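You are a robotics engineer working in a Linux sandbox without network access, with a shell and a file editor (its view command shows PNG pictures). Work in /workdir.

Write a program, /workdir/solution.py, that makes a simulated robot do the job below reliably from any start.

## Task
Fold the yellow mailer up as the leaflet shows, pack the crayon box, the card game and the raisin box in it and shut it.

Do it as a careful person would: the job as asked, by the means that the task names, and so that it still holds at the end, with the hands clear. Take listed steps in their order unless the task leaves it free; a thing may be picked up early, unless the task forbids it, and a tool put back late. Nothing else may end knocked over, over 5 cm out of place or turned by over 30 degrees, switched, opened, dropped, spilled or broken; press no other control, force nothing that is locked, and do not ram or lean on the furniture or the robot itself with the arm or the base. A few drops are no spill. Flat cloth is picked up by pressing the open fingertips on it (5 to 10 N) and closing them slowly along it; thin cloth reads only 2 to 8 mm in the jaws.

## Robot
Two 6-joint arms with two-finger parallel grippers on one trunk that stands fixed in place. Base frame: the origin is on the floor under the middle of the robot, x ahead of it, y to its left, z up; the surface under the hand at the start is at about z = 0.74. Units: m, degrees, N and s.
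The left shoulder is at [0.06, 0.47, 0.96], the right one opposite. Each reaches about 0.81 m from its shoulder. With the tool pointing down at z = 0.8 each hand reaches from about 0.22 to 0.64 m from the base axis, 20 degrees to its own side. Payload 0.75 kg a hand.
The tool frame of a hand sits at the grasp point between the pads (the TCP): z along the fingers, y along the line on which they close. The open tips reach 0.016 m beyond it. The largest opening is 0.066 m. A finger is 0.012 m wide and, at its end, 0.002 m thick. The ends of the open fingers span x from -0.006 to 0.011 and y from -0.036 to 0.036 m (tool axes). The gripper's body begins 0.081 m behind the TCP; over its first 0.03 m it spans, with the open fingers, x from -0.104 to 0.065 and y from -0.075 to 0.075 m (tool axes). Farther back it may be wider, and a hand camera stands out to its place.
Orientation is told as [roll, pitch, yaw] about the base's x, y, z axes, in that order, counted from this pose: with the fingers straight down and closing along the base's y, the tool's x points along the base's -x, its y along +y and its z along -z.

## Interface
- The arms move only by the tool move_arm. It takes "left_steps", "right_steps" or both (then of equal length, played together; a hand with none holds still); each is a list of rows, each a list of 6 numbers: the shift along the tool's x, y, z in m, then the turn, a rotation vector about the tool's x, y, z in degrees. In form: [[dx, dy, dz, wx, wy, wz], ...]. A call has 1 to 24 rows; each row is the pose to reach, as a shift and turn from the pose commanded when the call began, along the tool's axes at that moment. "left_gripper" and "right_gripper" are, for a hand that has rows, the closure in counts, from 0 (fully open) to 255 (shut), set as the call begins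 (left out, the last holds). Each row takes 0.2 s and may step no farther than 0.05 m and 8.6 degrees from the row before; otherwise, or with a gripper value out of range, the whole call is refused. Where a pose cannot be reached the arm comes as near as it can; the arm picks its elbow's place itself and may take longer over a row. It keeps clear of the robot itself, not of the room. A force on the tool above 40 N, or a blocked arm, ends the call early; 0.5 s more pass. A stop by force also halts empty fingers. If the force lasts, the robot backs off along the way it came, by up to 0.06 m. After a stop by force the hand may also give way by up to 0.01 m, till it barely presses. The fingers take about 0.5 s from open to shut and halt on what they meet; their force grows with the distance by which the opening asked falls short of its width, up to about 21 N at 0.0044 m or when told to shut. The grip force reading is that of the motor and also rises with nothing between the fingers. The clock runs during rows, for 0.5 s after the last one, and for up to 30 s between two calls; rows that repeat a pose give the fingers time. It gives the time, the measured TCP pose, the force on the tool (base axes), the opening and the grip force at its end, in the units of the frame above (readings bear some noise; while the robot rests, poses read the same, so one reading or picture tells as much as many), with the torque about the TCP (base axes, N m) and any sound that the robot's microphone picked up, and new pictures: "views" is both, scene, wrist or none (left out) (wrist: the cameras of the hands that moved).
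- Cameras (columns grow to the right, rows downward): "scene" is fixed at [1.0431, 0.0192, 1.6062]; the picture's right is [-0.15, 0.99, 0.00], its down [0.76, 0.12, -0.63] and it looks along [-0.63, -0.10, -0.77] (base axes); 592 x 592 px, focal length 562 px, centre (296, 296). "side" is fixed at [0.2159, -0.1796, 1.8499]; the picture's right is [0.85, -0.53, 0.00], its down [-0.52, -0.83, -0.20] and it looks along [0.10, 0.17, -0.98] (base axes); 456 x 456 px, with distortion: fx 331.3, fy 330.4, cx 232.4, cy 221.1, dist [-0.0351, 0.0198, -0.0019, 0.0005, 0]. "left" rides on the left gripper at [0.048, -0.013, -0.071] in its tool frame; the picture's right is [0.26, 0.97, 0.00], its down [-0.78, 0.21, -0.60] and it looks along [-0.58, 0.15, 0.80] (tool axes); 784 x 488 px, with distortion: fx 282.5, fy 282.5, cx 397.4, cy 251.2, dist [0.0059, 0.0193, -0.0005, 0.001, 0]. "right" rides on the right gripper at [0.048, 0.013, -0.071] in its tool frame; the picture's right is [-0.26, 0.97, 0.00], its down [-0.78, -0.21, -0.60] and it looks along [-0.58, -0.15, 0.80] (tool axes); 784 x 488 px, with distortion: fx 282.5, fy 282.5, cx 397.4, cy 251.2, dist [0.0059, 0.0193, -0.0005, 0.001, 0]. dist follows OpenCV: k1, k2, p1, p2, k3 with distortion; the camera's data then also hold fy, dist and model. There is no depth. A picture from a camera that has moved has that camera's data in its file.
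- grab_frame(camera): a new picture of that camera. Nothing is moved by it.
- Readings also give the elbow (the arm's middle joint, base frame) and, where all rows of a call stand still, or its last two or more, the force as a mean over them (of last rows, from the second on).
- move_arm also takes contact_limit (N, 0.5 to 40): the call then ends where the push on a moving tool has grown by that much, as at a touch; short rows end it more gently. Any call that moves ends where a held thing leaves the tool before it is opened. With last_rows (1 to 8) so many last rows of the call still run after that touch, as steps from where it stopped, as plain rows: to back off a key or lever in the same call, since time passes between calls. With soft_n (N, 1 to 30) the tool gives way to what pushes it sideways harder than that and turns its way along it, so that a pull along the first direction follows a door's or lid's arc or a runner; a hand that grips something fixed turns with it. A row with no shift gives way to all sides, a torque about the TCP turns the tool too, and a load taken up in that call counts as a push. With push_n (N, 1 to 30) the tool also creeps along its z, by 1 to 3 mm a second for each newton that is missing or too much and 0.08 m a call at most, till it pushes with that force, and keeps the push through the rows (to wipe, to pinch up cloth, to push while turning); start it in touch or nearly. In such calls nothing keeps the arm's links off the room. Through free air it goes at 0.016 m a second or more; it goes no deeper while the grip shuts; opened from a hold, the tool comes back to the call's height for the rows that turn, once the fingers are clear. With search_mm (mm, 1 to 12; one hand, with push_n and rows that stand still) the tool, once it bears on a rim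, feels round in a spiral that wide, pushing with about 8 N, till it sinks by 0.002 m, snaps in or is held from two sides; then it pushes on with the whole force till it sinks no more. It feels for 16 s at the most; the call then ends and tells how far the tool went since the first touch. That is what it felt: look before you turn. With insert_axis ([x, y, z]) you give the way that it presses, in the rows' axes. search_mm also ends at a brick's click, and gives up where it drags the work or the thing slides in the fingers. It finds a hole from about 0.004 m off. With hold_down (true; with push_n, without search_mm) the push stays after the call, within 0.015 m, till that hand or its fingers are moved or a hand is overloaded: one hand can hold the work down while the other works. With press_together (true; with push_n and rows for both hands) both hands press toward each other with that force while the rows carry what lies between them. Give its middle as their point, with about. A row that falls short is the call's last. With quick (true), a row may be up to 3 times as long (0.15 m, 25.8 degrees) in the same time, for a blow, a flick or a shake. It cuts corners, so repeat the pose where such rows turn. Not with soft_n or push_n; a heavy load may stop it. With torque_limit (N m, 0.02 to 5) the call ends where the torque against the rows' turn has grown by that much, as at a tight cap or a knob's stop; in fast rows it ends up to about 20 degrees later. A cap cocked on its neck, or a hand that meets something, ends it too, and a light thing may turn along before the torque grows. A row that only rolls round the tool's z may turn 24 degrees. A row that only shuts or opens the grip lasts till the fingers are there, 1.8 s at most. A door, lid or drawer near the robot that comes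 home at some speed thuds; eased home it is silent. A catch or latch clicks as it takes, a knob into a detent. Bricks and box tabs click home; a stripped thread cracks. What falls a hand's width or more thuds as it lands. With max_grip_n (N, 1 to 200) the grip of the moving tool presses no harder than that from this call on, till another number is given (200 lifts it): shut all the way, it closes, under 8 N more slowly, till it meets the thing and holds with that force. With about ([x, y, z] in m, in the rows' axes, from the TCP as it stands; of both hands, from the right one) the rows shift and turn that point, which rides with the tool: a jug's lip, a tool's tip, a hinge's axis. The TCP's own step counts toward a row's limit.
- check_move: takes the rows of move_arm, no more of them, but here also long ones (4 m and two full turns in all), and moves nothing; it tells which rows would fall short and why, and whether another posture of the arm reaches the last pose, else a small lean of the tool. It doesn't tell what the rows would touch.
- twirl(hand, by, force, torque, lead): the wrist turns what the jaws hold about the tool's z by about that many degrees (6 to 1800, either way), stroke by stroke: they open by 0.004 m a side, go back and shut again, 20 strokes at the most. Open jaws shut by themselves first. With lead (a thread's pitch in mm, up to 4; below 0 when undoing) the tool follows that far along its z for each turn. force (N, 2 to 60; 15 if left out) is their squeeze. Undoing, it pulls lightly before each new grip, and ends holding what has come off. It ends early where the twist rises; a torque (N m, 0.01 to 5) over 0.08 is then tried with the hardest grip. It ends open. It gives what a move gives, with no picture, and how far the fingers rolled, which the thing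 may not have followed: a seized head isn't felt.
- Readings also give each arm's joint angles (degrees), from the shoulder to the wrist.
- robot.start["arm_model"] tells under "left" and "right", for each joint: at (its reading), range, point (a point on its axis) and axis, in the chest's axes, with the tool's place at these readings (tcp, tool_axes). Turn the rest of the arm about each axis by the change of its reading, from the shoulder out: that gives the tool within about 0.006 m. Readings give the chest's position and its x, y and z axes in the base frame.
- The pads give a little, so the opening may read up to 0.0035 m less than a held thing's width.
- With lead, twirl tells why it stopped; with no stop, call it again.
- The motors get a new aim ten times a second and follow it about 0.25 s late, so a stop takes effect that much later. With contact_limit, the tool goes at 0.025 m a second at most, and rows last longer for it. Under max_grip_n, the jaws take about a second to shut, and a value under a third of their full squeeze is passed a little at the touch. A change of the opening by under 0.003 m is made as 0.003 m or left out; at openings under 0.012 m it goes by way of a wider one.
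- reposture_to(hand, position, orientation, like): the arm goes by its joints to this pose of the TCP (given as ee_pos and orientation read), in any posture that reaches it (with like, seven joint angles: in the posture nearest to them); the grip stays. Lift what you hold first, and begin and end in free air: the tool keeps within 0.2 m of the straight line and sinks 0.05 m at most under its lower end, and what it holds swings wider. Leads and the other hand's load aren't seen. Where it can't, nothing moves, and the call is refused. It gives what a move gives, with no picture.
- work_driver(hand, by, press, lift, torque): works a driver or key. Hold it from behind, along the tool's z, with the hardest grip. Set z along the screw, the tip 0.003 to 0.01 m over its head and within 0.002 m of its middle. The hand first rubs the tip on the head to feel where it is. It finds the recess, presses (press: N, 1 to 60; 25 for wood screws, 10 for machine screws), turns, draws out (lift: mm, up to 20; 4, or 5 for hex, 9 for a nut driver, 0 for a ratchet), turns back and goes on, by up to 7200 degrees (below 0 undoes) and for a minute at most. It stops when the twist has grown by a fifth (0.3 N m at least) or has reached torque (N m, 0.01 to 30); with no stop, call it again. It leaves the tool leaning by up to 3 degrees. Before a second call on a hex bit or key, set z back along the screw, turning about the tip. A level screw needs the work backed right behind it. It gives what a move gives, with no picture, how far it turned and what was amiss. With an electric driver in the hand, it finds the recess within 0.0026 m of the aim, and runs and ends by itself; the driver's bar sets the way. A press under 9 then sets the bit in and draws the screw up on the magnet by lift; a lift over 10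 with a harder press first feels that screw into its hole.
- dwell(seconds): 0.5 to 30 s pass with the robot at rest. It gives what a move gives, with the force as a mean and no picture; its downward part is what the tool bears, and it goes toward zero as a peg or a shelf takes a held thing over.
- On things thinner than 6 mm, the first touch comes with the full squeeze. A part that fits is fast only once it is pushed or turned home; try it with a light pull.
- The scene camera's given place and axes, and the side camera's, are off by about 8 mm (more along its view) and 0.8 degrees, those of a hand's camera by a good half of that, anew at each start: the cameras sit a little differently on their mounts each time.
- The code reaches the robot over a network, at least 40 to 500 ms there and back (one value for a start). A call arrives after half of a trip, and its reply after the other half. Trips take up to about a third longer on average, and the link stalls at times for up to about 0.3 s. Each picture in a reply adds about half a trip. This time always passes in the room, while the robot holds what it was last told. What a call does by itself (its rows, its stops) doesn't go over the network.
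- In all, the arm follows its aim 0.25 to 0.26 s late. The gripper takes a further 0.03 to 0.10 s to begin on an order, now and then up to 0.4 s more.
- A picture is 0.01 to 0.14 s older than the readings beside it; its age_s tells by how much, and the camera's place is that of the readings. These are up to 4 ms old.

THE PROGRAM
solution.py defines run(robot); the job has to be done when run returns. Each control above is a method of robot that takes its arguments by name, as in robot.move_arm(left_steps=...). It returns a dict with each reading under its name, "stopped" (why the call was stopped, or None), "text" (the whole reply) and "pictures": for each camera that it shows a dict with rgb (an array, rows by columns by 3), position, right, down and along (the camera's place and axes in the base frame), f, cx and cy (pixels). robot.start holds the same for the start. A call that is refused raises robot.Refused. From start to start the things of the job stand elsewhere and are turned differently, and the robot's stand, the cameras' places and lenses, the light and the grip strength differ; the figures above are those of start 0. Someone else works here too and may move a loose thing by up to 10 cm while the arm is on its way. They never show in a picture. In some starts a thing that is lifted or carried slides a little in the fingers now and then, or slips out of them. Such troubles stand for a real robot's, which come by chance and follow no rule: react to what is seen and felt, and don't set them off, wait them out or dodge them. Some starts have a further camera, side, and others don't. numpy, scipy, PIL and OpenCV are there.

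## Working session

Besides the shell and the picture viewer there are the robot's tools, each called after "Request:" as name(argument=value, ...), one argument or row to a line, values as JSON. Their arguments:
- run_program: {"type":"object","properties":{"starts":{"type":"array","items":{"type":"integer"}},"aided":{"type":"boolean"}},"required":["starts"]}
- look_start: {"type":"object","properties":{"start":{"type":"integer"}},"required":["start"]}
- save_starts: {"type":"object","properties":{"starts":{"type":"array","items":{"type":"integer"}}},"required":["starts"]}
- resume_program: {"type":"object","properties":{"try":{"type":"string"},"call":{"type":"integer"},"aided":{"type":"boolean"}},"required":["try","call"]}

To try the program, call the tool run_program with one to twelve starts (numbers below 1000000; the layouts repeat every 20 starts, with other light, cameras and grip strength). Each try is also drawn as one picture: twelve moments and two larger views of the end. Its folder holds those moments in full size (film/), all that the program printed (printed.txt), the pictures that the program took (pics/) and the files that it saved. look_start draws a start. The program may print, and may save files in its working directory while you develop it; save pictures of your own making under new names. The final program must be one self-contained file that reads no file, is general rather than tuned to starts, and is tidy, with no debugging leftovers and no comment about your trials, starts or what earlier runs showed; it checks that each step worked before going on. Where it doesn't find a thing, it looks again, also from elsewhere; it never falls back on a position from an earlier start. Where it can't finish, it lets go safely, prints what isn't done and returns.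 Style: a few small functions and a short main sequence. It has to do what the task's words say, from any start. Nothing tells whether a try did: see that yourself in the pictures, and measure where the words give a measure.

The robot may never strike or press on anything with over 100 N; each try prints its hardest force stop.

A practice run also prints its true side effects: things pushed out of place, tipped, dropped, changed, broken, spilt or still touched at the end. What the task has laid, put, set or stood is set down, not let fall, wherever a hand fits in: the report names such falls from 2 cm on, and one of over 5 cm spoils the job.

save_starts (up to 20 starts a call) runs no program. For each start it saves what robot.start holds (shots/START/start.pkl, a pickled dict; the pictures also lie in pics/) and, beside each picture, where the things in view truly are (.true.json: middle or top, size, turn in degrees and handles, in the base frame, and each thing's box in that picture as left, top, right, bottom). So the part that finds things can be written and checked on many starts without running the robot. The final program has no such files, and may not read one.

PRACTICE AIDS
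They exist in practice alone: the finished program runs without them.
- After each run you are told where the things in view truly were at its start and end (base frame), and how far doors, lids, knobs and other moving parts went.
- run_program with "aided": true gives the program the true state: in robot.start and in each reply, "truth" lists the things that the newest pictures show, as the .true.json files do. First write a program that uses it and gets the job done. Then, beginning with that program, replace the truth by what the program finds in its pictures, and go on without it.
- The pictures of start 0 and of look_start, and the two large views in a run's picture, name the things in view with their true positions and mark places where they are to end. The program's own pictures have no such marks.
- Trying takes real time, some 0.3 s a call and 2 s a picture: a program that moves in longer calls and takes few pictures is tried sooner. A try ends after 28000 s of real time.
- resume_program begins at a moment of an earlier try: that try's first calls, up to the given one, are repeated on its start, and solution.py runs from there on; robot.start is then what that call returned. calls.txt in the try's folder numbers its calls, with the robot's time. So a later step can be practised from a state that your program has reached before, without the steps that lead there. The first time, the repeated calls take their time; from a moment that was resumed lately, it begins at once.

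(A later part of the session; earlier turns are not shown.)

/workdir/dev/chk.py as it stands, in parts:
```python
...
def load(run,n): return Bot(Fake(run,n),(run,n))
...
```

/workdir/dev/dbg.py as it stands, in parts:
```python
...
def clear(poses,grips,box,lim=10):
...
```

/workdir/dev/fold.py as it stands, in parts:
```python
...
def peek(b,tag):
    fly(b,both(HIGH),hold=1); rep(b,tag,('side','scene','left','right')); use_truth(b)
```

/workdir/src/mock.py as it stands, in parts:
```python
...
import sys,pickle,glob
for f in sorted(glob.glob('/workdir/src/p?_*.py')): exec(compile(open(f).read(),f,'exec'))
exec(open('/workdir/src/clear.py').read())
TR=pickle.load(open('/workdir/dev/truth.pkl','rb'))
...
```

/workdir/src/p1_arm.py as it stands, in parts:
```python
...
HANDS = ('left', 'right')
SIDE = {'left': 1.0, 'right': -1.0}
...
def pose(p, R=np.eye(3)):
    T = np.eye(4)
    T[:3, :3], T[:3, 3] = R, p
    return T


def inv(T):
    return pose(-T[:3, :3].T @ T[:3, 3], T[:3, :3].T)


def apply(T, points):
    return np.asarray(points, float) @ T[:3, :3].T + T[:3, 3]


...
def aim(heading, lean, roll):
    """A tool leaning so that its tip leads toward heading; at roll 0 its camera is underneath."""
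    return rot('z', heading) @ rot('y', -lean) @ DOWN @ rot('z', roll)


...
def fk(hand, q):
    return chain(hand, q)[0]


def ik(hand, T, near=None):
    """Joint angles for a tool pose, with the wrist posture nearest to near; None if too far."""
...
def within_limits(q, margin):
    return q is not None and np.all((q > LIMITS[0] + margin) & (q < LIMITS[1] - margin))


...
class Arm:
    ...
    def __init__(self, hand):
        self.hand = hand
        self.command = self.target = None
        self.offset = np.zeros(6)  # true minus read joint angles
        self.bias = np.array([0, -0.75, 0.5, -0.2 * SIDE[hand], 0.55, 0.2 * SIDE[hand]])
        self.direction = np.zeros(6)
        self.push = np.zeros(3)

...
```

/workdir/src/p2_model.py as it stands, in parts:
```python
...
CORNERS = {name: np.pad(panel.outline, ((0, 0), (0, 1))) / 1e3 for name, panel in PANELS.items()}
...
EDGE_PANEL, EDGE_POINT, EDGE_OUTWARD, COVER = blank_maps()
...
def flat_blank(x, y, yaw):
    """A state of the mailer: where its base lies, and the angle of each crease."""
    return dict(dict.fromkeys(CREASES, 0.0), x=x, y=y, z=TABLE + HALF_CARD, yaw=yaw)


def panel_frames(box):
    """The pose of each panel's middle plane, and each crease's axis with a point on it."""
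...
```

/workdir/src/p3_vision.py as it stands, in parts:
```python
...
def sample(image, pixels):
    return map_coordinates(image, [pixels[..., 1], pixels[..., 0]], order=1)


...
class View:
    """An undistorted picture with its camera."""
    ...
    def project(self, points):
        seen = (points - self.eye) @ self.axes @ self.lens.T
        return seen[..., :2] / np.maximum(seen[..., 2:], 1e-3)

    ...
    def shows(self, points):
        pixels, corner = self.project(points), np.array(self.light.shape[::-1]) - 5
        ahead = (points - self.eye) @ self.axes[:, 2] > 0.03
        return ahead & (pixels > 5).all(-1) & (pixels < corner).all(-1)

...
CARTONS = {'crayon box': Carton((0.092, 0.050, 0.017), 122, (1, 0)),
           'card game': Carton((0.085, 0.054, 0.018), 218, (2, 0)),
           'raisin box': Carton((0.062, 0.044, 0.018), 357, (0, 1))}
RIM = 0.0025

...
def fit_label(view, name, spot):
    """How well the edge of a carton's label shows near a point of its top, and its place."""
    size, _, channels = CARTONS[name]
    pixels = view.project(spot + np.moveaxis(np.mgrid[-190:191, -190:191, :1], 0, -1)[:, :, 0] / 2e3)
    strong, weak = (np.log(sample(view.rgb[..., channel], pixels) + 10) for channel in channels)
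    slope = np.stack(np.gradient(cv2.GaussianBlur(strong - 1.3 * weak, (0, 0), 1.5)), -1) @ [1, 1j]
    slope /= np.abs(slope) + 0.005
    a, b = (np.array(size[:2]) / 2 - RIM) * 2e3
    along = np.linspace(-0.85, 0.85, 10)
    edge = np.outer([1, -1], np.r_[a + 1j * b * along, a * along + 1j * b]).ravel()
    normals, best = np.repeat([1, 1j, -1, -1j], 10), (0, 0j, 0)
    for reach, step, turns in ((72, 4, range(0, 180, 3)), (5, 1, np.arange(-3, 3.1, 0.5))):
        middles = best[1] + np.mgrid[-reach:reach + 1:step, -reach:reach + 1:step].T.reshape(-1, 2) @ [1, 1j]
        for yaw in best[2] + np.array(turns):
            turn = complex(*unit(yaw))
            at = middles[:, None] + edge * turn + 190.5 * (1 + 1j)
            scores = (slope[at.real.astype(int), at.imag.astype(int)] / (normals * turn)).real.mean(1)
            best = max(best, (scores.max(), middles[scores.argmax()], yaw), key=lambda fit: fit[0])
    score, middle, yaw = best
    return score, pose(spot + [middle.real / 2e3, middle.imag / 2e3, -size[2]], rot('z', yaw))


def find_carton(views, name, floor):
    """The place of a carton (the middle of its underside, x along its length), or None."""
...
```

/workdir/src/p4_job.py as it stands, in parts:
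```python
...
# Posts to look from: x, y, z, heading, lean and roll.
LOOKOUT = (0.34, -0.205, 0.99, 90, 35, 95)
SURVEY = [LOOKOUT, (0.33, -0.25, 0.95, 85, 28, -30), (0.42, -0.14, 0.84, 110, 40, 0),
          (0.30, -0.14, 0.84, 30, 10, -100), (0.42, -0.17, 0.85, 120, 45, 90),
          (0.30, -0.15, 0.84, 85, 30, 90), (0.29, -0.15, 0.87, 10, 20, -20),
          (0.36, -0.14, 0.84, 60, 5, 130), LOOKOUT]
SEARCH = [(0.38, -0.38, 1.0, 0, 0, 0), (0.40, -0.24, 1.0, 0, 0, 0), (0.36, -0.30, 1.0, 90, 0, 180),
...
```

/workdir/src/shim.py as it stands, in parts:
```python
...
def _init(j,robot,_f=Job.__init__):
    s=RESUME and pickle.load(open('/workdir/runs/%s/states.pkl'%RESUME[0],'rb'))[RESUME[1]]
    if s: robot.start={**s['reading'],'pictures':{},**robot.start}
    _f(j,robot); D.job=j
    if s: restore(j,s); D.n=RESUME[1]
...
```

```bash
cd /workdir/runs; cat 070_start3/log.txt; grep -E "bias|pick|set_down|deliver" 070_start3/trace.txt | head -30; ls 070_start3/pics | grep png | tail -22 | tr '\n' ' '
```

```text
13 survey  @307,-9,-99.6 (310,-9,-100) z741.1 {'l': [0.9, -0.2, 0.1, -2.4, 1.3, -0.6], 'r': [-0.6, -0.2, 0.3, 1.1, 1.2, 0.2]}
13 sliding the blank t=35
23   look  @295,33,-95.4 (299,33,-95)
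34 survey  @296,33,-95.4 (299,33,-95) z741.0 {'l': [1.0, -0.2, 0.0, -2.3, 1.4, -0.6], 'r': [-0.6, -0.2, 0.3, 1.1, 1.2, 0.2]}
34 clearing the crayon box away t=96
47   look  @296,33,-95.4 (299,33,-95)
47 clearing the card game away t=129
49   MISHAP the card game is not where it was ['park', 'carry', 'pick_up']
53   look  @296,33,-95.4 (299,33,-95)
53 clearing the card game away t=146
55   MISHAP the card game is not where it was ['park', 'carry', 'pick_up']
59   look  @296,33,-95.4 (299,33,-95)
59 clearing the card game away t=162
61   MISHAP the card game is not where it was ['park', 'carry', 'pick_up']
65   look  @296,33,-95.4 (299,33,-95)
65 clearing the card game away t=178
67   MISHAP the card game is not where it was ['park', 'carry', 'pick_up']
71   look  @296,33,-95.4 (299,33,-95)
71 clearing the card game away t=194
73   MISHAP the card game is not where it was ['park', 'carry', 'pick_up']
77   look  @296,33,-95.4 (299,33,-95)
77 FAILURE clearing the card game away did not work
77 end t=210 real=205 cpu=26
bias {'left': array([-0.05, -0.72,  1.37, -0.24, -0.23,  0.19]), 'right': array([ 0.04, -0.77,  1.35,  0.51, -0.02, -0.46])}
bias {'left': array([-0.14, -0.73,  1.2 , -0.12, -0.06, -0.01]), 'right': array([-0.03, -0.74,  1.39,  0.43, -0.18, -0.38])}
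35 pick_up:10<carry:2  l[2,0,2]w66.0 |  
36 pick_up:10<carry:2  l[1,1,1]w66.0 |  
37 pick_up:15<carry:2  l[0,1,0] |  
38 pick_up:16<carry:2  l[1,0,-3]w49.5 |  cray[558, 247, 749],-108.0,t0 
39 pick_up:17<carry:2  l[-1,0,-2] |  cray[558, 245, 790],-109.0,t1 
40 deliver:4<carry:4  l[3,0,-3] |  cray[525, 380, 788],-90.0,t0 
41 set_down:2<deliver:5  l[1,-1,0] |  cray[523, 378, 749],-89.0,t0 
42 set_down:3<deliver:5  l[1,-1,-1]w56.6 |  cray[523, 377, 748],-90.0,t0 
43 set_down:4<deliver:5  l[-1,0,1] |  
48 pick_up:10<carry:2  r[-1,2,-2]w66.0 |  
49 pick_up:10<carry:2  r[-1,2,1]w66.0 |  
49   MISHAP the card game is not where it was ['park', 'carry', 'pick_up']
54 pick_up:10<carry:2  r[1,1,-1]w66.0 |  
55 pick_up:10<carry:2  r[-2,1,0]w66.0 |  
55   MISHAP the card game is not where it was ['park', 'carry', 'pick_up']
60 pick_up:10<carry:2  r[2,0,-3]w66.0 |  
61 pick_up:10<carry:2  r[-1,2,1]w66.0 |  
61   MISHAP the card game is not where it was ['park', 'carry', 'pick_up']
66 pick_up:10<carry:2  r[1,0,-2]w66.0 |  
67 pick_up:10<carry:2  r[-1,1,0]w66.0 |  
67   MISHAP the card game is not where it was ['park', 'carry', 'pick_up']
72 pick_up:10<carry:2  r[0,1,-2]w66.0 |  
73 pick_up:10<carry:2  r[-1,0,1]w66.0 |  
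73   MISHAP the card game is not where it was ['park', 'carry', 'pick_up']
075_left.png 075_right.png 076_scene.png 077_side.png 078_right.png 079_right.png 082_left.png 082_right.png 083_scene.png 084_side.png 085_right.png 086_right.png 089_left.png 089_right.png 090_scene.png 091_side.png 092_right.png 093_right.png 096_left.png 096_right.png 097_scene.png 098_side.png 
```

```bash
cd /workdir/runs/070_start3/pics; ../../../dev/mont 2 0.75 092_right.png 093_right.png 096_left.png 096_right.png; head -5 ../calls.txt; tail -2 ../calls.txt
```

```text
1 1.0 s reposture_to
2 2.1 s reposture_to
3 4.8 s move_arm
4 9.7 s move_arm
5 12.5 s move_arm
76 210.8 s grab_frame
77 211.3 s grab_frame
```

View /workdir/v/a.png

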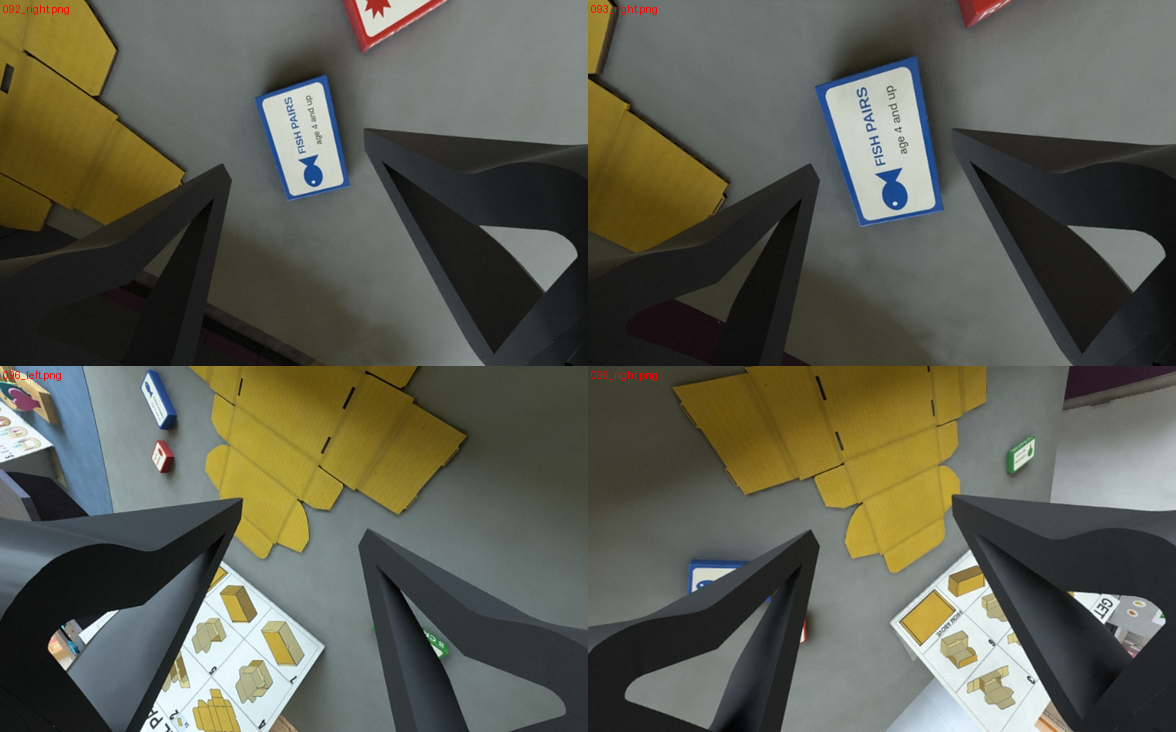

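```bash
cd /workdir/src; cat > lib.py <<'E'
import sys,pickle,glob,time
for f in sorted(glob.glob('/workdir/src/p?_*.py')): exec(compile(open(f).read(),f,'exec'))
exec(open('/workdir/src/clear.py').read()); np.set_printoptions(suppress=True,precision=1,linewidth=170)
def states(run): return pickle.load(open('/workdir/runs/%s/states.pkl'%run,'rb'))
def pictures(run):
    out=[]
    for name in sorted(glob.glob('/workdir/runs/%s/pictures*.pkl'%run)):
        with open(name,'rb') as f:
            while f.peek(1): out.append(pickle.load(f))
    return out
def view(p,errors): return View(p['cam'],dict(p['pic'],rgb=cv2.imdecode(p['pic']['rgb'],1)),p['q'],errors)
def draw(v,box=None,text=''):
    im=v.rgb.astype('u1').copy()
    for n,T in (panel_frames(box)[0].items() if box else ()): cv2.polylines(im,[np.clip(v.project(apply(T,CORNERS[n]))*8,-3e4,3e4).astype('i4')],True,(255,0,255),1,cv2.LINE_AA,3)
    cv2.putText(im,text,(4,24),0,.8,(0,255,255),2); return im
def mont(ims,cols,k=1.):
    ims=[cv2.resize(i,None,fx=k,fy=k,interpolation=cv2.INTER_AREA) for i in ims]; h=max(i.shape[0] for i in ims); rows=[]
    for r in range(0,len(ims),cols): rows.append(np.hstack([np.pad(i,((0,h-i.shape[0]),(0,0),(0,0))) for i in ims[r:r+cols]]))
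    w=max(r.shape[1] for r in rows); cv2.imwrite('/workdir/v/a.png',np.vstack([np.pad(r,((0,0),(0,w-r.shape[1]),(0,0))) for r in rows])[...,::-1])
E
cat > t.py <<'E'
exec(open('lib.py').read())
run='070_start3'; S=states(run); E=S[max(S)]['job']['errors']; P=pictures(run); ims=[]
for n,name in ((35,'crayon box'),(48,'card game'),(28,'raisin box'),(29,'raisin box'),(30,'raisin box'),(31,'raisin box'),(32,'raisin box'),(26,'raisin box'),(27,'raisin box')):
  for p in P:
    if p['n']==n:
        v=view(p,E); T=find_carton([v],name,.741)
        if T is None or np.linalg.norm(v.eye-T[:3,3])>.33: continue
        g=apply(T,np.moveaxis(np.mgrid[-220:221,-140:141,:1],0,-1)[:,:,0]/4e3+[0,0,CARTONS[name].size[2]]); w=sample(v.rgb[...,CARTONS[name].channels[1]],v.project(g))
        for prof,c in ((np.percentile(w[:,90:190],80,axis=1),220),(np.percentile(w[130:310],80,axis=0),140)):
            d=np.gradient(prof); print(name,n,(d.argmax()-c)/4,(d.argmin()-c)/4,end='; ')
        print()
# lookout
im=[p for p in P if p['n']==49][0]; v=view(im,E); T0=fk('right',im['q']); C=inv(T0)@v.told
mask=np.zeros((488,784),'u1'); cv2.fillPoly(mask,[np.array([(0,340),(180,280),(295,212),(485,165),(784,180),(784,488),(0,488)])],1)
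flat=flat_blank(.3,0,-90); tray=dict(flat_blank(.38,0,-90),front=90,back=90,tuck=30,**{h+' '+k:a for h in HANDS for k,a in (('outer',50),('top',50),('inner',40),('front_ear',90),('back_ear',90))}); half=dict(flat_blank(.4,0,-90),back=41,front=20)
pts=[np.vstack([apply(T,EDGE_POINT[EDGE_PANEL==i]) for i,T in enumerate(panel_frames(b)[0].values())])[::3] for b in (flat,tray,half)]
res=[]
for x,y,z,hd,lean,roll in product((.26,.3,.34,.38),(-.2,-.24),(.96,1.,1.04,1.08),range(60,181,15),range(0,61,10),range(-180,180,15)):
    T=pose([x,y,z],aim(hd,lean,roll)); v.camera=T@C; v.eye,v.axes=v.camera[:3,3],v.camera[:3,:3]; f=[]
    for Q in pts:
        px=np.clip(v.project(Q),0,[783,487]).astype(int); f.append((v.shows(Q)&(mask[px[:,1],px[:,0]]==0)).mean())
        if f[-1]<.85: break
    else:
        q=ik('right',T)
        if within_limits(q,10): res.append((np.mean(f)-.3*(z-1),(x,y,z,hd,lean,roll),np.round(f,2).tolist(),q.round(),(v.eye*1e3).round()))
res.sort(key=lambda r:-r[0])
for r in res[:8]+[r for r in res if r[1][5]<60][:4]+[r for r in res if r[1][2]<1.01][:4]: print(*r[1:])
E
time python t.py
```

```text
crayon box 35 -42.5 42.25; crayon box 35 -21.0 21.25; 
card game 48 -38.75 39.25; card game 48 -22.5 22.75; 
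(0.38, -0.24, 1.08, 120, 30, 0) [0.86, 0.89, 0.86] [ 21.   7.  82.  30.  95. -97.] [ 407. -314. 1117.]
(0.38, -0.24, 1.08, 120, 30, 0) [0.86, 0.89, 0.86] [ 21.   7.  82.  30.  95. -97.] [ 407. -314. 1117.]
real	0m7.643s
user	0m7.666s
sys	0m0.199s
```

```bash
cd /workdir/src; sed -i 's/^RIM = 0.0025/LABEL = (0.92, 0.84)  # the part of a top that its label covers/; s/a, b = (np.array(size\[:2\]) \/ 2 - RIM) \* 2e3/a, b = np.multiply(size[:2], LABEL) * 1e3/' p3_vision.py; python - <<'E'
s=open('t.py').read()
s=s.replace("if f[-1]<.85: break","if f[-1]<.62: break").replace("range(0,61,10)","range(0,61,5)").replace("(.26,.3,.34,.38)","(.26,.3,.34,.38,.42)").replace("np.mean(f)-.3*(z-1)","np.mean(f)-.6*(z-1)").replace("(.96,1.,1.04,1.08)","(1.,1.04)")
open('t.py','w').write(s)
E
python t.py; python t_items.py | tail -8
```

```text
crayon box 35 -42.5 42.25; crayon box 35 -21.0 21.25; 
card game 48 -39.25 39.0; card game 48 -22.75 22.5; 
(0.26, -0.24, 1.0, 90, 40, -15) [0.83, 0.92, 0.85] [ 27. -22. 133.  43.  57. -99.] [ 259. -324. 1022.]
(0.42, -0.24, 1.04, 135, 35, 0) [0.88, 0.96, 0.78] [  19.   22.   71.   32.  103. -113.] [ 467. -306. 1070.]
(0.26, -0.24, 1.0, 105, 40, 0) [0.85, 0.89, 0.81] [ 24. -15. 127.  43.  67. -98.] [ 268. -323. 1023.]
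(0.3, -0.24, 1.0, 105, 40, 0) [0.84, 0.86, 0.85] [  21.   -8.  121.   43.   69. -100.] [ 308. -323. 1023.]
(0.42, -0.24, 1.0, 120, 35, -15) [0.85, 0.86, 0.84] [  17.   17.   86.   34.   87. -123.] [ 460. -311. 1029.]
(0.3, -0.24, 1.0, 90, 40, -15) [0.82, 0.87, 0.85] [  23.  -15.  127.   44.   59. -103.] [ 299. -324. 1022.]
(0.26, -0.24, 1.0, 90, 45, 0) [0.8, 0.88, 0.86] [ 24. -22. 135.  50.  57. -91.] [ 246. -324. 1016.]
(0.26, -0.24, 1.0, 105, 50, 15) [0.81, 0.87, 0.86] [ 19. -14. 131.  54.  70. -94.] [ 256. -326. 1012.]
(0.26, -0.24, 1.0, 90, 40, -15) [0.83, 0.92, 0.85] [ 27. -22. 133.  43.  57. -99.] [ 259. -324. 1022.]
(0.42, -0.24, 1.04, 135, 35, 0) [0.88, 0.96, 0.78] [  19.   22.   71.   32.  103. -113.] [ 467. -306. 1070.]
(0.26, -0.24, 1.0, 105, 40, 0) [0.85, 0.89, 0.81] [ 24. -15. 127.  43.  67. -98.] [ 268. -323. 1023.]
(0.3, -0.24, 1.0, 105, 40, 0) [0.84, 0.86, 0.85] [  21.   -8.  121.   43.   69. -100.] [ 308. -323. 1023.]
(0.26, -0.24, 1.0, 90, 40, -15) [0.83, 0.92, 0.85] [ 27. -22. 133.  43.  57. -99.] [ 259. -324. 1022.]
(0.26, -0.24, 1.0, 105, 40, 0) [0.85, 0.89, 0.81] [ 24. -15. 127.  43.  67. -98.] [ 268. -323. 1023.]
(0.3, -0.24, 1.0, 105, 40, 0) [0.84, 0.86, 0.85] [  21.   -8.  121.   43.   69. -100.] [ 308. -323. 1023.]
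(0.42, -0.24, 1.0, 120, 35, -15) [0.85, 0.86, 0.84] [  17.   17.   86.   34.   87. -123.] [ 460. -311. 1029.]
13  0.92 sc d6 a-1| 0.87 ri d36 a-7 BAD0.37| 0.95 ri d25 a-4
14  0.62 le d8 a-2| 0.95 sc d27 a0| 0.94 sc d27 a-1 BAD0.30
15  0.90 le d20 a1| 0.94 sc d11 a0| 0.95 sc d8 a0
16  0.95 le d7 a1| 0.81 si d11 a0 BAD0.33| 0.92 ri d22 a-0
17  0.95 le d7 a3| 0.96 ri d22 a-4 BAD0.35| 0.93 ri d20 a-4 BAD0.38
18  0.92 le d23 a-4| 0.95 ri d7 a2 BAD0.35| 0.95 ri d8 a2
19  0.91 le d20 a-4| 0.95 ri d9 a0 BAD0.31| 0.93 le d37 a-0
222 0.10254804615501885 42
```

```bash
cd /workdir/src; python - <<'E'
s=open('p4_job.py').read()
s=s.replace("LOOKOUT = (0.34, -0.205, 0.99, 90, 35, 95)","LOOKOUT = (0.28, -0.24, 1.0, 90, 40, -15)")
s=s.replace('''SURVEY = [LOOKOUT, (0.33, -0.25, 0.95, 85, 28, -30), (0.42, -0.14, 0.84, 110, 40, 0),
          (0.30, -0.14, 0.84, 30, 10, -100), (0.42, -0.17, 0.85, 120, 45, 90),
          (0.30, -0.15, 0.84, 85, 30, 90), (0.29, -0.15, 0.87, 10, 20, -20),
          (0.36, -0.14, 0.84, 60, 5, 130), LOOKOUT]''','''SURVEY = [LOOKOUT, (0.42, -0.14, 0.84, 110, 40, 0), (0.30, -0.14, 0.84, 30, 10, -100),
          (0.42, -0.17, 0.85, 120, 45, 90), (0.30, -0.15, 0.84, 85, 30, 90),
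          (0.29, -0.15, 0.87, 10, 20, -20), (0.36, -0.14, 0.84, 60, 5, 130),
          (0.33, -0.2, 0.92, 80, 25, 75), LOOKOUT]''')
open('p4_job.py','w').write(s)
s=open('p1_arm.py').read()
s=s.replace("[0, -0.75, 0.5, -0.2 * SIDE[hand], 0.55, 0.2 * SIDE[hand]]","[0, -0.75, 1.3, -0.3 * SIDE[hand], -0.1, 0.3 * SIDE[hand]]")
open('p1_arm.py','w').write(s)
E
python mock.py; ./mk dbg
```

```text
folding the back | raise_back<_attempt: r.j1=5
folding the front | pry<start_front<_attempt: hands=19
folding the right front_ear | fold_front_ear<_attempt: hands=17
folding the left front_ear | fold_front_ear<_attempt: hands=17
locking the left wall | wrap_side<roll_side<_attempt: hands=10 | roll_side<_attempt: hands=11
folding the lid | shut_lid<_attempt<close_up: l.jump=-28
[347, 1176.7999999999988]
```

Request:
run_program(
  starts=[3,0,9],
  aided=true,
)

```text
start 3: the program ran to its end; ended at 222 s after 90 calls; force stops 0; side effects: none; picture: runs/071_start3/film.png
truly, at the start (base frame, m): yellow mailer middle [0.31, -0.009, 0.741], turned -100.0 degrees; crayon box middle [0.559, 0.247, 0.748], turned -109.0 degrees; yellow mailer inside top [0.314, -0.009, 0.743], turned -100.0 degrees; card game middle [0.413, -0.28, 0.749], turned 49.0 degrees; raisin box middle [0.525, -0.274, 0.749], turned -29.0 degrees; yellow mailer right inner wall middle [0.277, -0.208, 0.741], turned to 0.0 degrees (shut 90.0, open 0.0); yellow mailer right back ear middle [0.377, -0.141, 0.741], turned to 0.0 degrees (shut 90.0, open 0.0); yellow mailer right wall top middle [0.283, -0.173, 0.741], turned to 0.0 degrees (shut 90.0, open 0.0); yellow mailer right lid wing middle [0.466, -0.147, 0.741], turned to 0.0 degrees (shut 90.0, open 0.0); yellow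 mailer right outer wall middle [0.289, -0.138, 0.741], turned to -0.0 degrees (shut 90.0, open 0.0); yellow mailer front wall middle [0.223, 0.006, 0.741], turned to 0.0 degrees (shut 90.0, open 0.0); yellow mailer left front ear middle [0.244, 0.124, 0.741], turned to -0.0 degrees (shut 90.0, open 0.0); yellow mailer left outer wall middle [0.332, 0.121, 0.741], turned to -0.0 degrees (shut 90.0, open 0.0); yellow mailer left wall top middle [0.338, 0.156, 0.741], turned to 0.0 degrees (shut 90.0, open 0.0); yellow mailer right front ear middle [0.204, -0.112, 0.741], turned to -0.0 degrees (shut 90.0, open 0.0); yellow mailer back wall middle [0.398, -0.023, 0.741], turned to -0.0 degrees (shut 90.0, open 0.0)
truly, at the end (base frame, m): yellow mailer middle [0.296, 0.002, 0.742], turned -92.0 degrees; crayon box middle [0.525, 0.33, 0.748], turned -90.0 degrees; yellow mailer inside top [0.3, 0.001, 0.743], turned -92.0 degrees; card game middle [0.398, -0.332, 0.749], turned 90.0 degrees; raisin box middle [0.525, -0.274, 0.749], turned -29.0 degrees; yellow mailer left inner wall middle [0.304, 0.204, 0.742], turned to -0.0 degrees (shut 90.0, open 0.0); yellow mailer right inner wall middle [0.288, -0.2, 0.742], turned to -0.0 degrees (shut 90.0, open 0.0); yellow mailer left wall top middle [0.303, 0.168, 0.742], turned to 0.1 degrees (shut 90.0, open 0.0); yellow mailer right wall top middle [0.289, -0.165, 0.742], turned to 0.1 degrees (shut 90.0, open 0.0); yellow mailer left outer wall middle [0.301, 0.133, 0.742], turned to 0.0 degrees (shut 90.0, open 0.0); yellow mailer right outer wall middle [0.291, -0.129, 0.742], turned to 0.0 degrees (shut 90.0, open 0.0); yellow mailer left front ear middle [0.213, 0.125, 0.742], turned to 0.0 degrees (shut 90.0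, open 0.0); yellow mailer right front ear middle [0.204, -0.115, 0.742], turned to 0.0 degrees (shut 90.0, open 0.0); yellow mailer right back ear middle [0.379, -0.122, 0.742], turned to 0.0 degrees (shut 90.0, open 0.0); yellow mailer left back ear middle [0.389, 0.118, 0.742], turned to 0.0 degrees (shut 90.0, open 0.0); yellow mailer right lid wing middle [0.468, -0.116, 0.742], turned to 0.0 degrees (shut 90.0, open 0.0)
truly, parts that move: yellow mailer right inner wall turns from 90 (shut) to 0 (open) degrees: 0 at the start, 0 to 0 on the way, -0 at the end; yellow mailer right back ear turns from 90 (shut) to 0 (open) degrees: 0 at the start, 0 to 0 on the way, 0 at the end; yellow mailer right wall top turns from 90 (shut) to 0 (open) degrees: 0 at the start, 0 to 0.1 on the way, 0.1 at the end; yellow mailer right lid wing turns from 90 (shut) to 0 (open) degrees: 0 at the start, 0 to 0 on the way, 0 at the end; yellow mailer right outer wall turns from 90 (shut) to 0 (open) degrees: -0 at the start, -0 to -0 on the way, 0 at the end; yellow mailer front wall turns from 90 (shut) to 0 (open) degrees: 0 at the start, 0 to 0 on the way, 0 at the end; yellow mailer left front ear turns from 90 (shut) to 0 (open) degrees: -0 at the start, -0 to -0 on the way, 0 at the end; yellow mailer left outer wall turns from 90 (shut) to 0 (open) degrees: -0 at the start, -0 to -0 on the way, 0 at the end
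clearing the raisin box away: there is no room to grip the raisin box
clearing the raisin box away: there is no room to grip the raisin box
clearing the raisin box away: there is no room to grip the raisin box
clearing the raisin box away: there is no room to grip the raisin box
clearing the raisin box away: there is no room to grip the raisin box
FAILURE clearing the raisin box away did not work

start 0: the program ran to its end; ended at 910 s after 397 calls; force stops 0; side effects: none; picture: runs/071_start0/film.png
truly, at the start (base frame, m): yellow mailer middle [0.373, -0.103, 0.741], turned -65.0 degrees; crayon box middle [0.285, 0.28, 0.748], turned 108.0 degrees; yellow mailer inside top [0.377, -0.101, 0.743], turned -65.0 degrees; card game middle [0.255, -0.371, 0.749], turned 83.0 degrees; raisin box middle [0.454, -0.432, 0.749], turned 100.0 degrees; yellow mailer left outer wall middle [0.318, 0.016, 0.741], turned to -0.0 degrees (shut 90.0, open 0.0); yellow mailer left back ear middle [0.402, 0.043, 0.741], turned to 0.0 degrees (shut 90.0, open 0.0); yellow mailer left wall top middle [0.303, 0.048, 0.741], turned to 0.0 degrees (shut 90.0, open 0.0); yellow mailer left inner wall middle [0.288, 0.08, 0.741], turned to 0.0 degrees (shut 90.0, open 0.0); yellow mailer left front ear middle [0.243, -0.031, 0.741], turned to -0.0 degrees (shut 90.0, open 0.0); yellow mailer back wall middle [0.454, -0.065, 0.741], turned to -0.0 degrees (shut 90.0, open 0.0); yellow mailer left lid wing middle [0.486, 0.073, 0.741], turned to 0.0 degrees (shut 90.0, open 0.0); yellow mailer front wall middle [0.293, -0.14, 0.741], turned to 0.0 degrees (shut 90.0, open 0.0); yellow mailer lid middle [0.533, -0.028, 0.741], turned to -0.0 degrees (shut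 90.0, open 0.0); yellow mailer right back ear middle [0.504, -0.174, 0.741], turned to 0.0 degrees (shut 90.0, open 0.0); yellow mailer right outer wall middle [0.429, -0.221, 0.741], turned to -0.0 degrees (shut 90.0, open 0.0)
truly, at the end (base frame, m): yellow mailer middle [0.402, 0.007, 0.741], turned -84.0 degrees; crayon box middle [0.293, 0.33, 0.748], turned 90.0 degrees; yellow mailer inside top [0.406, 0.007, 0.743], turned -84.0 degrees; card game middle [0.255, -0.371, 0.749], turned 83.0 degrees; raisin box middle [0.454, -0.432, 0.749], turned 100.0 degrees; yellow mailer left inner wall middle [0.38, 0.208, 0.742], turned to 0.1 degrees (shut 90.0, open 0.0); yellow mailer right front ear middle [0.328, -0.122, 0.742], turned to 0.0 degrees (shut 90.0, open 0.0); yellow mailer left front ear middle [0.302, 0.116, 0.742], turned to 1.0 degrees (shut 90.0, open 0.0); yellow mailer left wall top middle [0.384, 0.172, 0.742], turned to 0.2 degrees (shut 90.0, open 0.0); yellow mailer right inner wall middle [0.424, -0.194, 0.742], turned to -0.0 degrees (shut 90.0, open 0.0); yellow mailer left outer wall middle [0.388, 0.137, 0.742], turned to 0.0 degrees (shut 90.0, open 0.0); yellow mailer right wall top middle [0.42, -0.159, 0.742], turned to 0.2 degrees (shut 90.0, open 0.0); yellow mailer left back ear middle [0.454, 0.106, 0.781], turned to 94.3 degrees (shut 90.0, open 0.0); yellow mailer right outer wall middle [0.416, -0.124, 0.742], turned to 0.0 degrees (shut 90.0, open 0.0); yellow mailer left lid wing middle [0.534, 0.132, 0.823], turned to 1.2 degrees (shut 90.0, open 0.0); yellow mailer right back ear middle [0.474, -0.082, 0.781], turned to 89.0 degrees (shut 90.0, open 0.0)
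truly, parts that move: yellow mailer left outer wall turns from 90 (shut) to 0 (open) degrees: -0 at the start, -0 to 2.5 on the way, 0 at the end; yellow mailer left back ear turns from 90 (shut) to 0 (open) degrees: 0 at the start, 0 to 164.6 on the way, 94.3 at the end; yellow mailer left wall top turns from 90 (shut) to 0 (open) degrees: 0 at the start, -0.1 to 0.2 on the way, 0.2 at the end; yellow mailer left inner wall turns from 90 (shut) to 0 (open) degrees: 0 at the start, 0 to 0.1 on the way, 0.1 at the end; yellow mailer left front ear turns from 90 (shut) to 0 (open) degrees: -0 at the start, -0 to 2.3 on the way, 1 at the end; yellow mailer back wall turns from 90 (shut) to 0 (open) degrees: -0 at the start, -0 to 90.6 on the way, 42.5 at the end; yellow mailer left lid wing turns from 90 (shut) to 0 (open) degrees: 0 at the start, 0 to 1.3 on the way, 1.2 at the end; yellow mailer front wall turns from 90 (shut) to 0 (open) degrees: 0 at the start, 0 to 0.2 on the way, 0.2 at the end
FAILURE folding the front did not work

start 9: the program ran to its end; ended at 275 s after 127 calls; force stops 0; side effects: none; picture: runs/071_start9/film.png
truly, at the start (base frame, m): yellow mailer middle [0.267, 0.078, 0.741], turned -91.0 degrees; crayon box middle [0.246, 0.414, 0.748], turned -144.0 degrees; yellow mailer inside top [0.271, 0.078, 0.743], turned -91.0 degrees; card game middle [0.313, -0.228, 0.749], turned -21.0 degrees; raisin box middle [0.448, -0.166, 0.749], turned 113.0 degrees; yellow mailer right inner wall middle [0.264, -0.124, 0.741], turned to 0.0 degrees (shut 90.0, open 0.0); yellow mailer right wall top middle [0.265, -0.089, 0.741], turned to 0.0 degrees (shut 90.0, open 0.0); yellow mailer right back ear middle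 [0.353, -0.043, 0.741], turned to 0.0 degrees (shut 90.0, open 0.0); yellow mailer right outer wall middle [0.265, -0.053, 0.741], turned to -0.0 degrees (shut 90.0, open 0.0); yellow mailer right lid wing middle [0.442, -0.035, 0.741], turned to 0.0 degrees (shut 90.0, open 0.0); yellow mailer right front ear middle [0.178, -0.041, 0.741], turned to -0.0 degrees (shut 90.0, open 0.0); yellow mailer left back ear middle [0.356, 0.197, 0.741], turned to 0.0 degrees (shut 90.0, open 0.0); yellow mailer left outer wall middle [0.269, 0.209, 0.741], turned to -0.0 degrees (shut 90.0, open 0.0); yellow mailer left lid wing middle [0.445, 0.187, 0.741], turned to 0.0 degrees (shut 90.0, open 0.0); yellow mailer left wall top middle [0.269, 0.245, 0.741], turned to 0.0 degrees (shut 90.0, open 0.0); yellow mailer back wall middle [0.356, 0.077, 0.741], turned to -0.0 degrees (shut 90.0, open 0.0)
truly, at the end (base frame, m): yellow mailer middle [0.267, 0.078, 0.741], turned -91.0 degrees; crayon box middle [0.246, 0.414, 0.748], turned -144.0 degrees; yellow mailer inside top [0.271, 0.078, 0.743], turned -91.0 degrees; card game middle [0.323, -0.405, 0.749], turned 0.0 degrees; raisin box middle [0.361, -0.125, 0.749], turned 114.0 degrees; yellow mailer left outer wall middle [0.269, 0.209, 0.741], turned to -0.0 degrees (shut 90.0, open 0.0); yellow mailer left wall top middle [0.269, 0.245, 0.741], turned to 0.0 degrees (shut 90.0, open 0.0); yellow mailer left back ear middle [0.356, 0.197, 0.741], turned to 0.0 degrees (shut 90.0, open 0.0); yellow mailer left inner wall middle [0.269, 0.28, 0.741], turned to 0.0 degrees (shut 90.0, open 0.0); yellow mailer left front ear middle [0.181, 0.199, 0.741], turned to -0.0 degrees (shut 90.0, open 0.0); yellow mailer back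 wall middle [0.356, 0.077, 0.741], turned to -0.0 degrees (shut 90.0, open 0.0); yellow mailer front wall middle [0.178, 0.079, 0.741], turned to 0.0 degrees (shut 90.0, open 0.0); yellow mailer left lid wing middle [0.445, 0.187, 0.741], turned to 0.0 degrees (shut 90.0, open 0.0); yellow mailer right inner wall middle [0.264, -0.124, 0.741], turned to 0.0 degrees (shut 90.0, open 0.0); yellow mailer lid middle [0.443, 0.076, 0.741], turned to -0.0 degrees (shut 90.0, open 0.0); yellow mailer right wall top middle [0.265, -0.089, 0.741], turned to 0.0 degrees (shut 90.0, open 0.0)
truly, parts that move: yellow mailer right inner wall turns from 90 (shut) to 0 (open) degrees: 0 at the start, 0 to 0 on the way, 0 at the end; yellow mailer right wall top turns from 90 (shut) to 0 (open) degrees: 0 at the start, 0 to 0 on the way, 0 at the end; yellow mailer right back ear turns from 90 (shut) to 0 (open) degrees: 0 at the start, 0 to 0 on the way, 0 at the end; yellow mailer right outer wall turns from 90 (shut) to 0 (open) degrees: -0 at the start, -0 to -0 on the way, -0 at the end; yellow mailer right lid wing turns from 90 (shut) to 0 (open) degrees: 0 at the start, 0 to 0 on the way, 0 at the end; yellow mailer right front ear turns from 90 (shut) to 0 (open) degrees: -0 at the start, -0 to -0 on the way, -0 at the end; yellow mailer left back ear turns from 90 (shut) to 0 (open) degrees: 0 at the start, 0 to 0 on the way, 0 at the end; yellow mailer left outer wall turns from 90 (shut) to 0 (open) degrees: -0 at the start, -0 to -0 on the way, -0 at the end
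clearing the card game away: stopped in row 3 (right hand): the held thing left the tool; the commanded pose is now the measured one
clearing the raisin box away: there is no free place for the raisin box
clearing the raisin box away: there is no free place for the raisin box
clearing the raisin box away: there is no free place for the raisin box
clearing the raisin box away: there is no free place for the raisin box
clearing the raisin box away: the raisin box is not where it was
FAILURE clearing the raisin box away did not work
```

```bash
cd /workdir/runs; cat 071_start0/log.txt; grep -v "^[0-9]*  " 071_start0/trace.txt | awk '$1>=322 && $1<=347' | cut -c1-110; grep -E "card\[|rais\[" 071_start9/trace.txt | cut -c1-120 | sed -n '1,16p;$p'
```

```text
13 survey  @370,-102,-65.5 (373,-103,-65) z741.8 {'l': [-1.1, -0.1, 0.2, 2.8, -0.2, 0.7], 'r': [-0.9, -0.1, -0.1, 2.2, 1.8, -0.3]}
13 clearing the crayon box away t=32
25 STOP withdraw:10<withdraw:3 None ["right hand out of reach, approached as far as the arm can: row 7 (row 7: the arm would meet the robot's body; short by 0.016 m and 0.0 degrees)"]
30   look  @370,-102,-65.4 (373,-103,-65)
30 sliding the blank t=66
41   look  @334,-50,-75.2 (338,-52,-75)
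41 sliding the blank t=91
53   look  @318,-22,-82.6 (320,-22,-82)
53 sliding the blank t=116
64   look  @306,-7,-87.0 (309,-8,-87)
64 sliding the blank t=138
76   look  @303,-1,-88.6 (305,-2,-88)
87 survey  @303,-0,-88.6 (305,-2,-88) z741.0 {'l': [-1.1, -0.0, 0.3, 2.8, -0.2, 0.7], 'r': [-0.9, -0.1, -0.1, 2.2, 1.8, -0.4]}
87 folding the left back_ear t=190
107   look LBE=-0(0) @301,-3,-88.9 (304,-5,-89)
107 folding the left back_ear t=236
128   look LBE=2(3) @300,-5,-89.1 (303,-6,-89)
128 folding the left back_ear t=280
149   look LBE=28(28) @302,-4,-89.8 (305,-6,-89)
149 folding the left back_ear t=323
171   look LBE=97(95) @300,-7,-89.6 (303,-9,-89)
171 folding the right back_ear t=375
192   look RBE=-0(0) @299,-6,-89.2 (302,-8,-89)
192 folding the right back_ear t=419
212   look RBE=7(7) @299,-4,-88.4 (303,-6,-88)
212 folding the right back_ear t=461
233   look RBE=27(26) @299,-3,-88.4 (302,-5,-88)
233 folding the right back_ear t=504
254   look RBE=97(93) @298,-2,-88.4 (301,-4,-88)
254 folding the back t=554
274   look back=-0(6) @282,-3,-94.0 (284,-5,-94)
274 folding the back t=628
293   look back=47(47) RBE=97(89) @281,-0,-93.5 (283,-2,-93)
293 sliding the blank t=700
305   look back=42(47) RBE=97(89) @375,-2,-88.8 (378,-3,-88)
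305 sliding the blank t=726
318   look back=42(47) RBE=97(89) @394,-2,-90.5 (397,-3,-90)
318 folding the front t=751
345   look front=-0(0) back=42(42) RBE=97(89) @395,2,-88.1 (398,1,-88)
345 folding the front t=805
371   look front=-0(0) back=42(42) RBE=97(89) @397,5,-85.7 (401,4,-85)
371 folding the front t=857
397   look front=-0(0) back=42(42) RBE=97(89) @399,8,-84.2 (402,7,-84)
397 FAILURE folding the front did not work
397 end t=910 real=925 cpu=41
322 hold_down:3<hold_base:1  l[-2,0,3] |  @398,-3,-90,t0 
323 bear:1<hold_down:4  l[1,-1,-1] |  @397,-2,-90,t0 
324 approach:1<pry:3  r[4,2,-3]w60.3 |  
325 approach:2<pry:3  r[3,0,3] |  
326 touch_edge:2<pry:5  r[-3,2,0] |  
327 touch_edge:3<pry:5  l[1,-1,-1] r[-4,3,4] |  
328 touch_edge:9<pry:5  l[4,-3,0] r[2,1,-2] |  @398,0,-89,t0 
329 pry:6<start_front:2  l[4,-3,0] r[10,26,4] |  @399,0,-88,t0 
330 pry:7<start_front:2  l[4,-3,0] r[9,24,6] |  
331 pry:8<start_front:2  l[4,-3,0] r[-2,0,0] |  
332 touch_edge:2<pry:9  r[-1,1,0] |  
333 touch_edge:3<pry:9  l[4,-3,-1] r[1,1,1] |  
334 touch_edge:9<pry:9  l[5,-4,-1] r[2,1,1] |  
335 pry:10<start_front:2  l[5,-4,-1] r[9,24,4] |  
336 pry:11<start_front:2  l[5,-4,-1] r[5,15,4] |  
337 pry:12<start_front:2  l[5,-4,-1] r[1,0,1] |  
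338 withdraw:10<withdraw:3  l[5,-4,-1] r[-2,3,0] |  
339 withdraw:10<withdraw:3  l[-1,0,2] |  @398,1,-88,t0 
340 withdraw:10<withdraw:3  r[0,3,0] |  
341 withdraw:10<withdraw:3  l[-1,0,2] |  
342 look:3<fold_tray:7  l[-2,-1,-5] r[-3,-9,-12] |  
343 look:3<fold_tray:7  l[-1,-3,0] r[-2,-4,-1] |  
345 folding the front t=805
346 approach:1<hold_down:2  l[5,4,15]w0.0 |  
347 approach:1<hold_down:2  l[-1,3,-2] |  
1 renew_command:4<survey:3  |  @267,78,-91,t0 cray[246, 414, 748],-144.0,t0 card[313, -228, 749],-21.0,t0 rais[448, -166
18 pick_up:17<carry:2  r[1,0,4] |  card[314, -228, 749],-22.0,t0 
31 pick_up:16<carry:2  r[0,0,0]w53.5 |  card[315, -228, 749],-22.0,t0 
32 pick_up:17<carry:2  r[-1,3,2] |  card[318, -227, 790],-23.0,t1 
33 deliver:4<carry:4  r[1,5,0] |  card[329, -407, 788],1.0,t1 
34 set_down:2<deliver:5  r[-1,0,2] |  card[324, -405, 749],0.0,t0 
35 set_down:3<deliver:5  r[0,-1,3]w60.5 |  card[323, -405, 749],0.0,t0 
48 pick_up:17<carry:2  r[0,-1,-1] |  rais[448, -167, 790],113.0,t0 
49 withdraw:10<carry:8  r[1,0,-2] |  rais[452, -176, 852],113.0,t1 
50 carry:9<park:20  r[1,1,0] |  rais[450, -168, 791],113.0,t0 
51 set_down:2<carry:10  r[-1,0,3] |  rais[449, -166, 749],113.0,t0 
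53 set_down:4<carry:10  r[-1,-1,-1] |  rais[448, -166, 749],112.0,t0 
66 pick_up:16<carry:2  r[-1,0,-1]w43.1 |  rais[448, -165, 749],112.0,t0 
67 pick_up:17<carry:2  r[2,-2,1] |  rais[446, -168, 791],112.0,t0 
68 withdraw:10<carry:8  r[2,0,-1] |  rais[449, -178, 852],112.0,t1 
69 carry:9<park:20  r[-1,0,0] |  rais[448, -165, 790],112.0,t0 
120 withdraw:10<withdraw:3  l[0,-3,0] |  rais[361, -125, 749],114.0,t0 
```

```bash
cd /workdir/runs; grep -v "^[0-9]*  " 071_start0/trace.txt | awk '($1>=31 && $1<=35)||($1>=42 && $1<=45)||($1>=54 && $1<=57)||($1>=90 && $1<=99)||($1>=115 && $1<=120)||($1>=136 && $1<=141)||($1>=178 && $1<=183)||($1>=257 && $1<=268)' | cut -c1-110; grep -E "drag" 07?_start3/trace.txt | cut -c1-120
```

```text
31 drag:9<slide:5  l[-1,2,1]w0.0 r[0,3,3]w0.0 |  
32 drag:9<slide:5  l[-1,2,1] r[0,4,2] |  
33 drag:11<slide:5  l[-1,1,3] r[-1,3,3] |  @374,-103,-65,t0 
34 drag:12<slide:5  l[2,-1,-3] r[1,-3,0] |  @338,-52,-74,t0 
35 drag:15<slide:5  l[1,1,2] r[0,-1,3] |  @338,-52,-75,t0 
42 drag:9<slide:5  l[3,6,11]w0.0 r[5,1,10]w0.0 |  
43 drag:9<slide:5  l[-2,2,1] r[0,3,1] |  
44 drag:11<slide:5  l[-1,-1,2] r[0,2,2] |  
45 drag:12<slide:5  l[-1,-1,0] r[6,1,0] |  @321,-22,-82,t0 
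54 drag:9<slide:5  l[0,3,-1]w0.0 r[0,2,1]w0.0 |  
55 drag:9<slide:5  l[0,4,-1] r[-1,3,1] |  
56 drag:11<slide:5  l[-1,1,2] r[0,1,2] |  @321,-22,-82,t0 
57 drag:12<slide:5  l[3,2,0] r[1,0,0] |  @310,-7,-86,t0 
90 approach:2<hold_down:2  r[3,1,-1] |  
91 hold_down:3<start_back_ear:1  r[-2,0,2] |  
92 bear:1<hold_down:4  r[1,-1,0] |  @305,-3,-88,t0 
93 approach:1<pry:3  l[1,4,-2]w60.3 |  
94 approach:2<pry:3  l[0,-1,0] |  
95 touch_edge:2<pry:9  l[-2,1,1] |  
96 touch_edge:3<pry:9  l[-3,0,3] r[1,-1,-1] |  
97 touch_edge:9<pry:9  l[-2,-1,0] r[1,-1,0] |  
98 pry:10<start_back_ear:2  l[-15,-6,7] r[1,-1,0] |  @306,-3,-89,t0 
99 pry:11<start_back_ear:2  l[-8,-3,5] r[1,-1,0] |  @305,-3,-89,t0 
115 touch_edge:2<pry:9  l[-2,3,0] |  
116 touch_edge:3<pry:9  l[-3,1,3] r[1,-1,-1] |  
117 touch_edge:9<pry:9  l[-1,-2,-1] r[1,-1,-1] |  
118 pry:10<start_back_ear:2  l[-18,-11,4] r[1,-1,-1] | LBE=3 @304,-5,-89,t0 
119 pry:11<start_back_ear:2  l[-11,-9,4] r[0,0,-1] |  @305,-4,-89,t0 
120 pry:12<start_back_ear:2  l[0,-3,1] r[0,-1,-1] |  @304,-4,-89,t0 
136 touch_edge:2<pry:9  l[-1,3,4] |  
137 touch_edge:3<pry:9  l[-2,2,3] r[0,0,0] |  
138 touch_edge:9<pry:9  l[-1,-1,-2] r[0,1,0] | LBE=2 
139 pry:10<start_back_ear:2  l[-2,1,2] r[-1,1,0] | LBE=30 @305,-5,-89,t0 
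140 pry:11<start_back_ear:2  l[-9,-3,3] r[-1,1,0] | LBE=63 
141 pry:12<start_back_ear:2  l[-1,-3,-3] r[-1,0,0] | LBE=28 
178 approach:2<pry:3  r[1,0,4] |  
179 touch_edge:2<pry:9  r[-1,4,1] |  
180 touch_edge:3<pry:9  l[2,0,0] r[-4,2,4] |  
181 touch_edge:9<pry:9  l[2,0,0] r[-1,-2,-1] |  
182 pry:10<start_back_ear:2  l[0,0,0] r[-16,-8,4] | LBE=94 @303,-9,-89,t0 
183 pry:11<start_back_ear:2  l[0,-1,0] r[-9,-6,1] |  
257 hold_down:3<raise_back:6  l[-1,-1,4] |  
258 bear:1<hold_down:4  l[5,-4,-3] |  
259 approach:1<raise_back:7  r[2,1,1]w40.5 |  @301,-3,-88,t0 
260 approach:2<raise_back:7  r[-1,-1,0] |  
261 raise_back:8<fold_tray:5  l[5,-4,-3] r[-1,1,5] |  
262 pinch:1<raise_back:9  r[0,2,5]w2.1 | RBE=78 
263 raise_back:10<fold_tray:5  l[5,-5,-3] r[4,24,17] | back=33 RBE=91 @290,-6,-92,t0 
264 raise_back:11<fold_tray:5  |  @289,-6,-92,t0 
265 raise_back:12<fold_tray:5  l[5,-6,-3] r[8,9,-1] | back=-0 LFE=2 LO=2 RBE=90 @284,-6,-94,t2 
266 raise_back:13<fold_tray:5  r[0,2,0]w29.7 | back=6 LFE=1 LO=-0 @284,-6,-94,t0 
267 raise_back:14<fold_tray:5  l[5,-6,-3] r[2,1,-1] |  
268 withdraw:10<withdraw:3  l[5,-6,-3] r[0,2,0] |  
070_start3/trace.txt:14 drag:9<slide:5  l[0,2,0]w0.0 r[-2,2,-2]w0.0 |  
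070_start3/trace.txt:15 drag:11<slide:5  l[-1,3,3] r[-1,1,2] |  @311,-8,-100,t0 
070_start3/trace.txt:16 drag:12<slide:5  l[-1,1,0] r[2,2,1] |  @299,33,-95,t0 
070_start3/trace.txt:17 drag:15<slide:5  l[-1,3,2] r[-2,2,4] |  
071_start3/trace.txt:14 drag:9<slide:5  l[0,3,0]w0.0 r[-3,3,0]w0.0 |  
071_start3/trace.txt:15 drag:9<slide:5  l[0,3,0] r[-3,4,0] |  
071_start3/trace.txt:16 drag:11<slide:5  l[-2,4,3] r[-3,2,3] |  @311,-8,-100,t0 
071_start3/trace.txt:17 drag:12<slide:5  l[1,1,1] r[0,0,1] |  @302,-1,-95,t0 
071_start3/trace.txt:18 drag:15<slide:5  l[-1,1,2] r[0,0,2] |  
071_start3/trace.txt:25 drag:9<slide:5  l[-2,2,0]w0.0 r[-2,3,0]w0.0 |  
071_start3/trace.txt:26 drag:9<slide:5  l[-2,3,0] r[-2,3,0] |  
071_start3/trace.txt:27 drag:11<slide:5  l[-3,1,3] r[-2,1,2] |  
071_start3/trace.txt:28 drag:12<slide:5  l[0,1,1] r[0,-2,0] |  @297,1,-92,t0 
071_start3/trace.txt:29 drag:15<slide:5  l[-1,2,2] r[0,0,2] |  @296,2,-92,t0 
```

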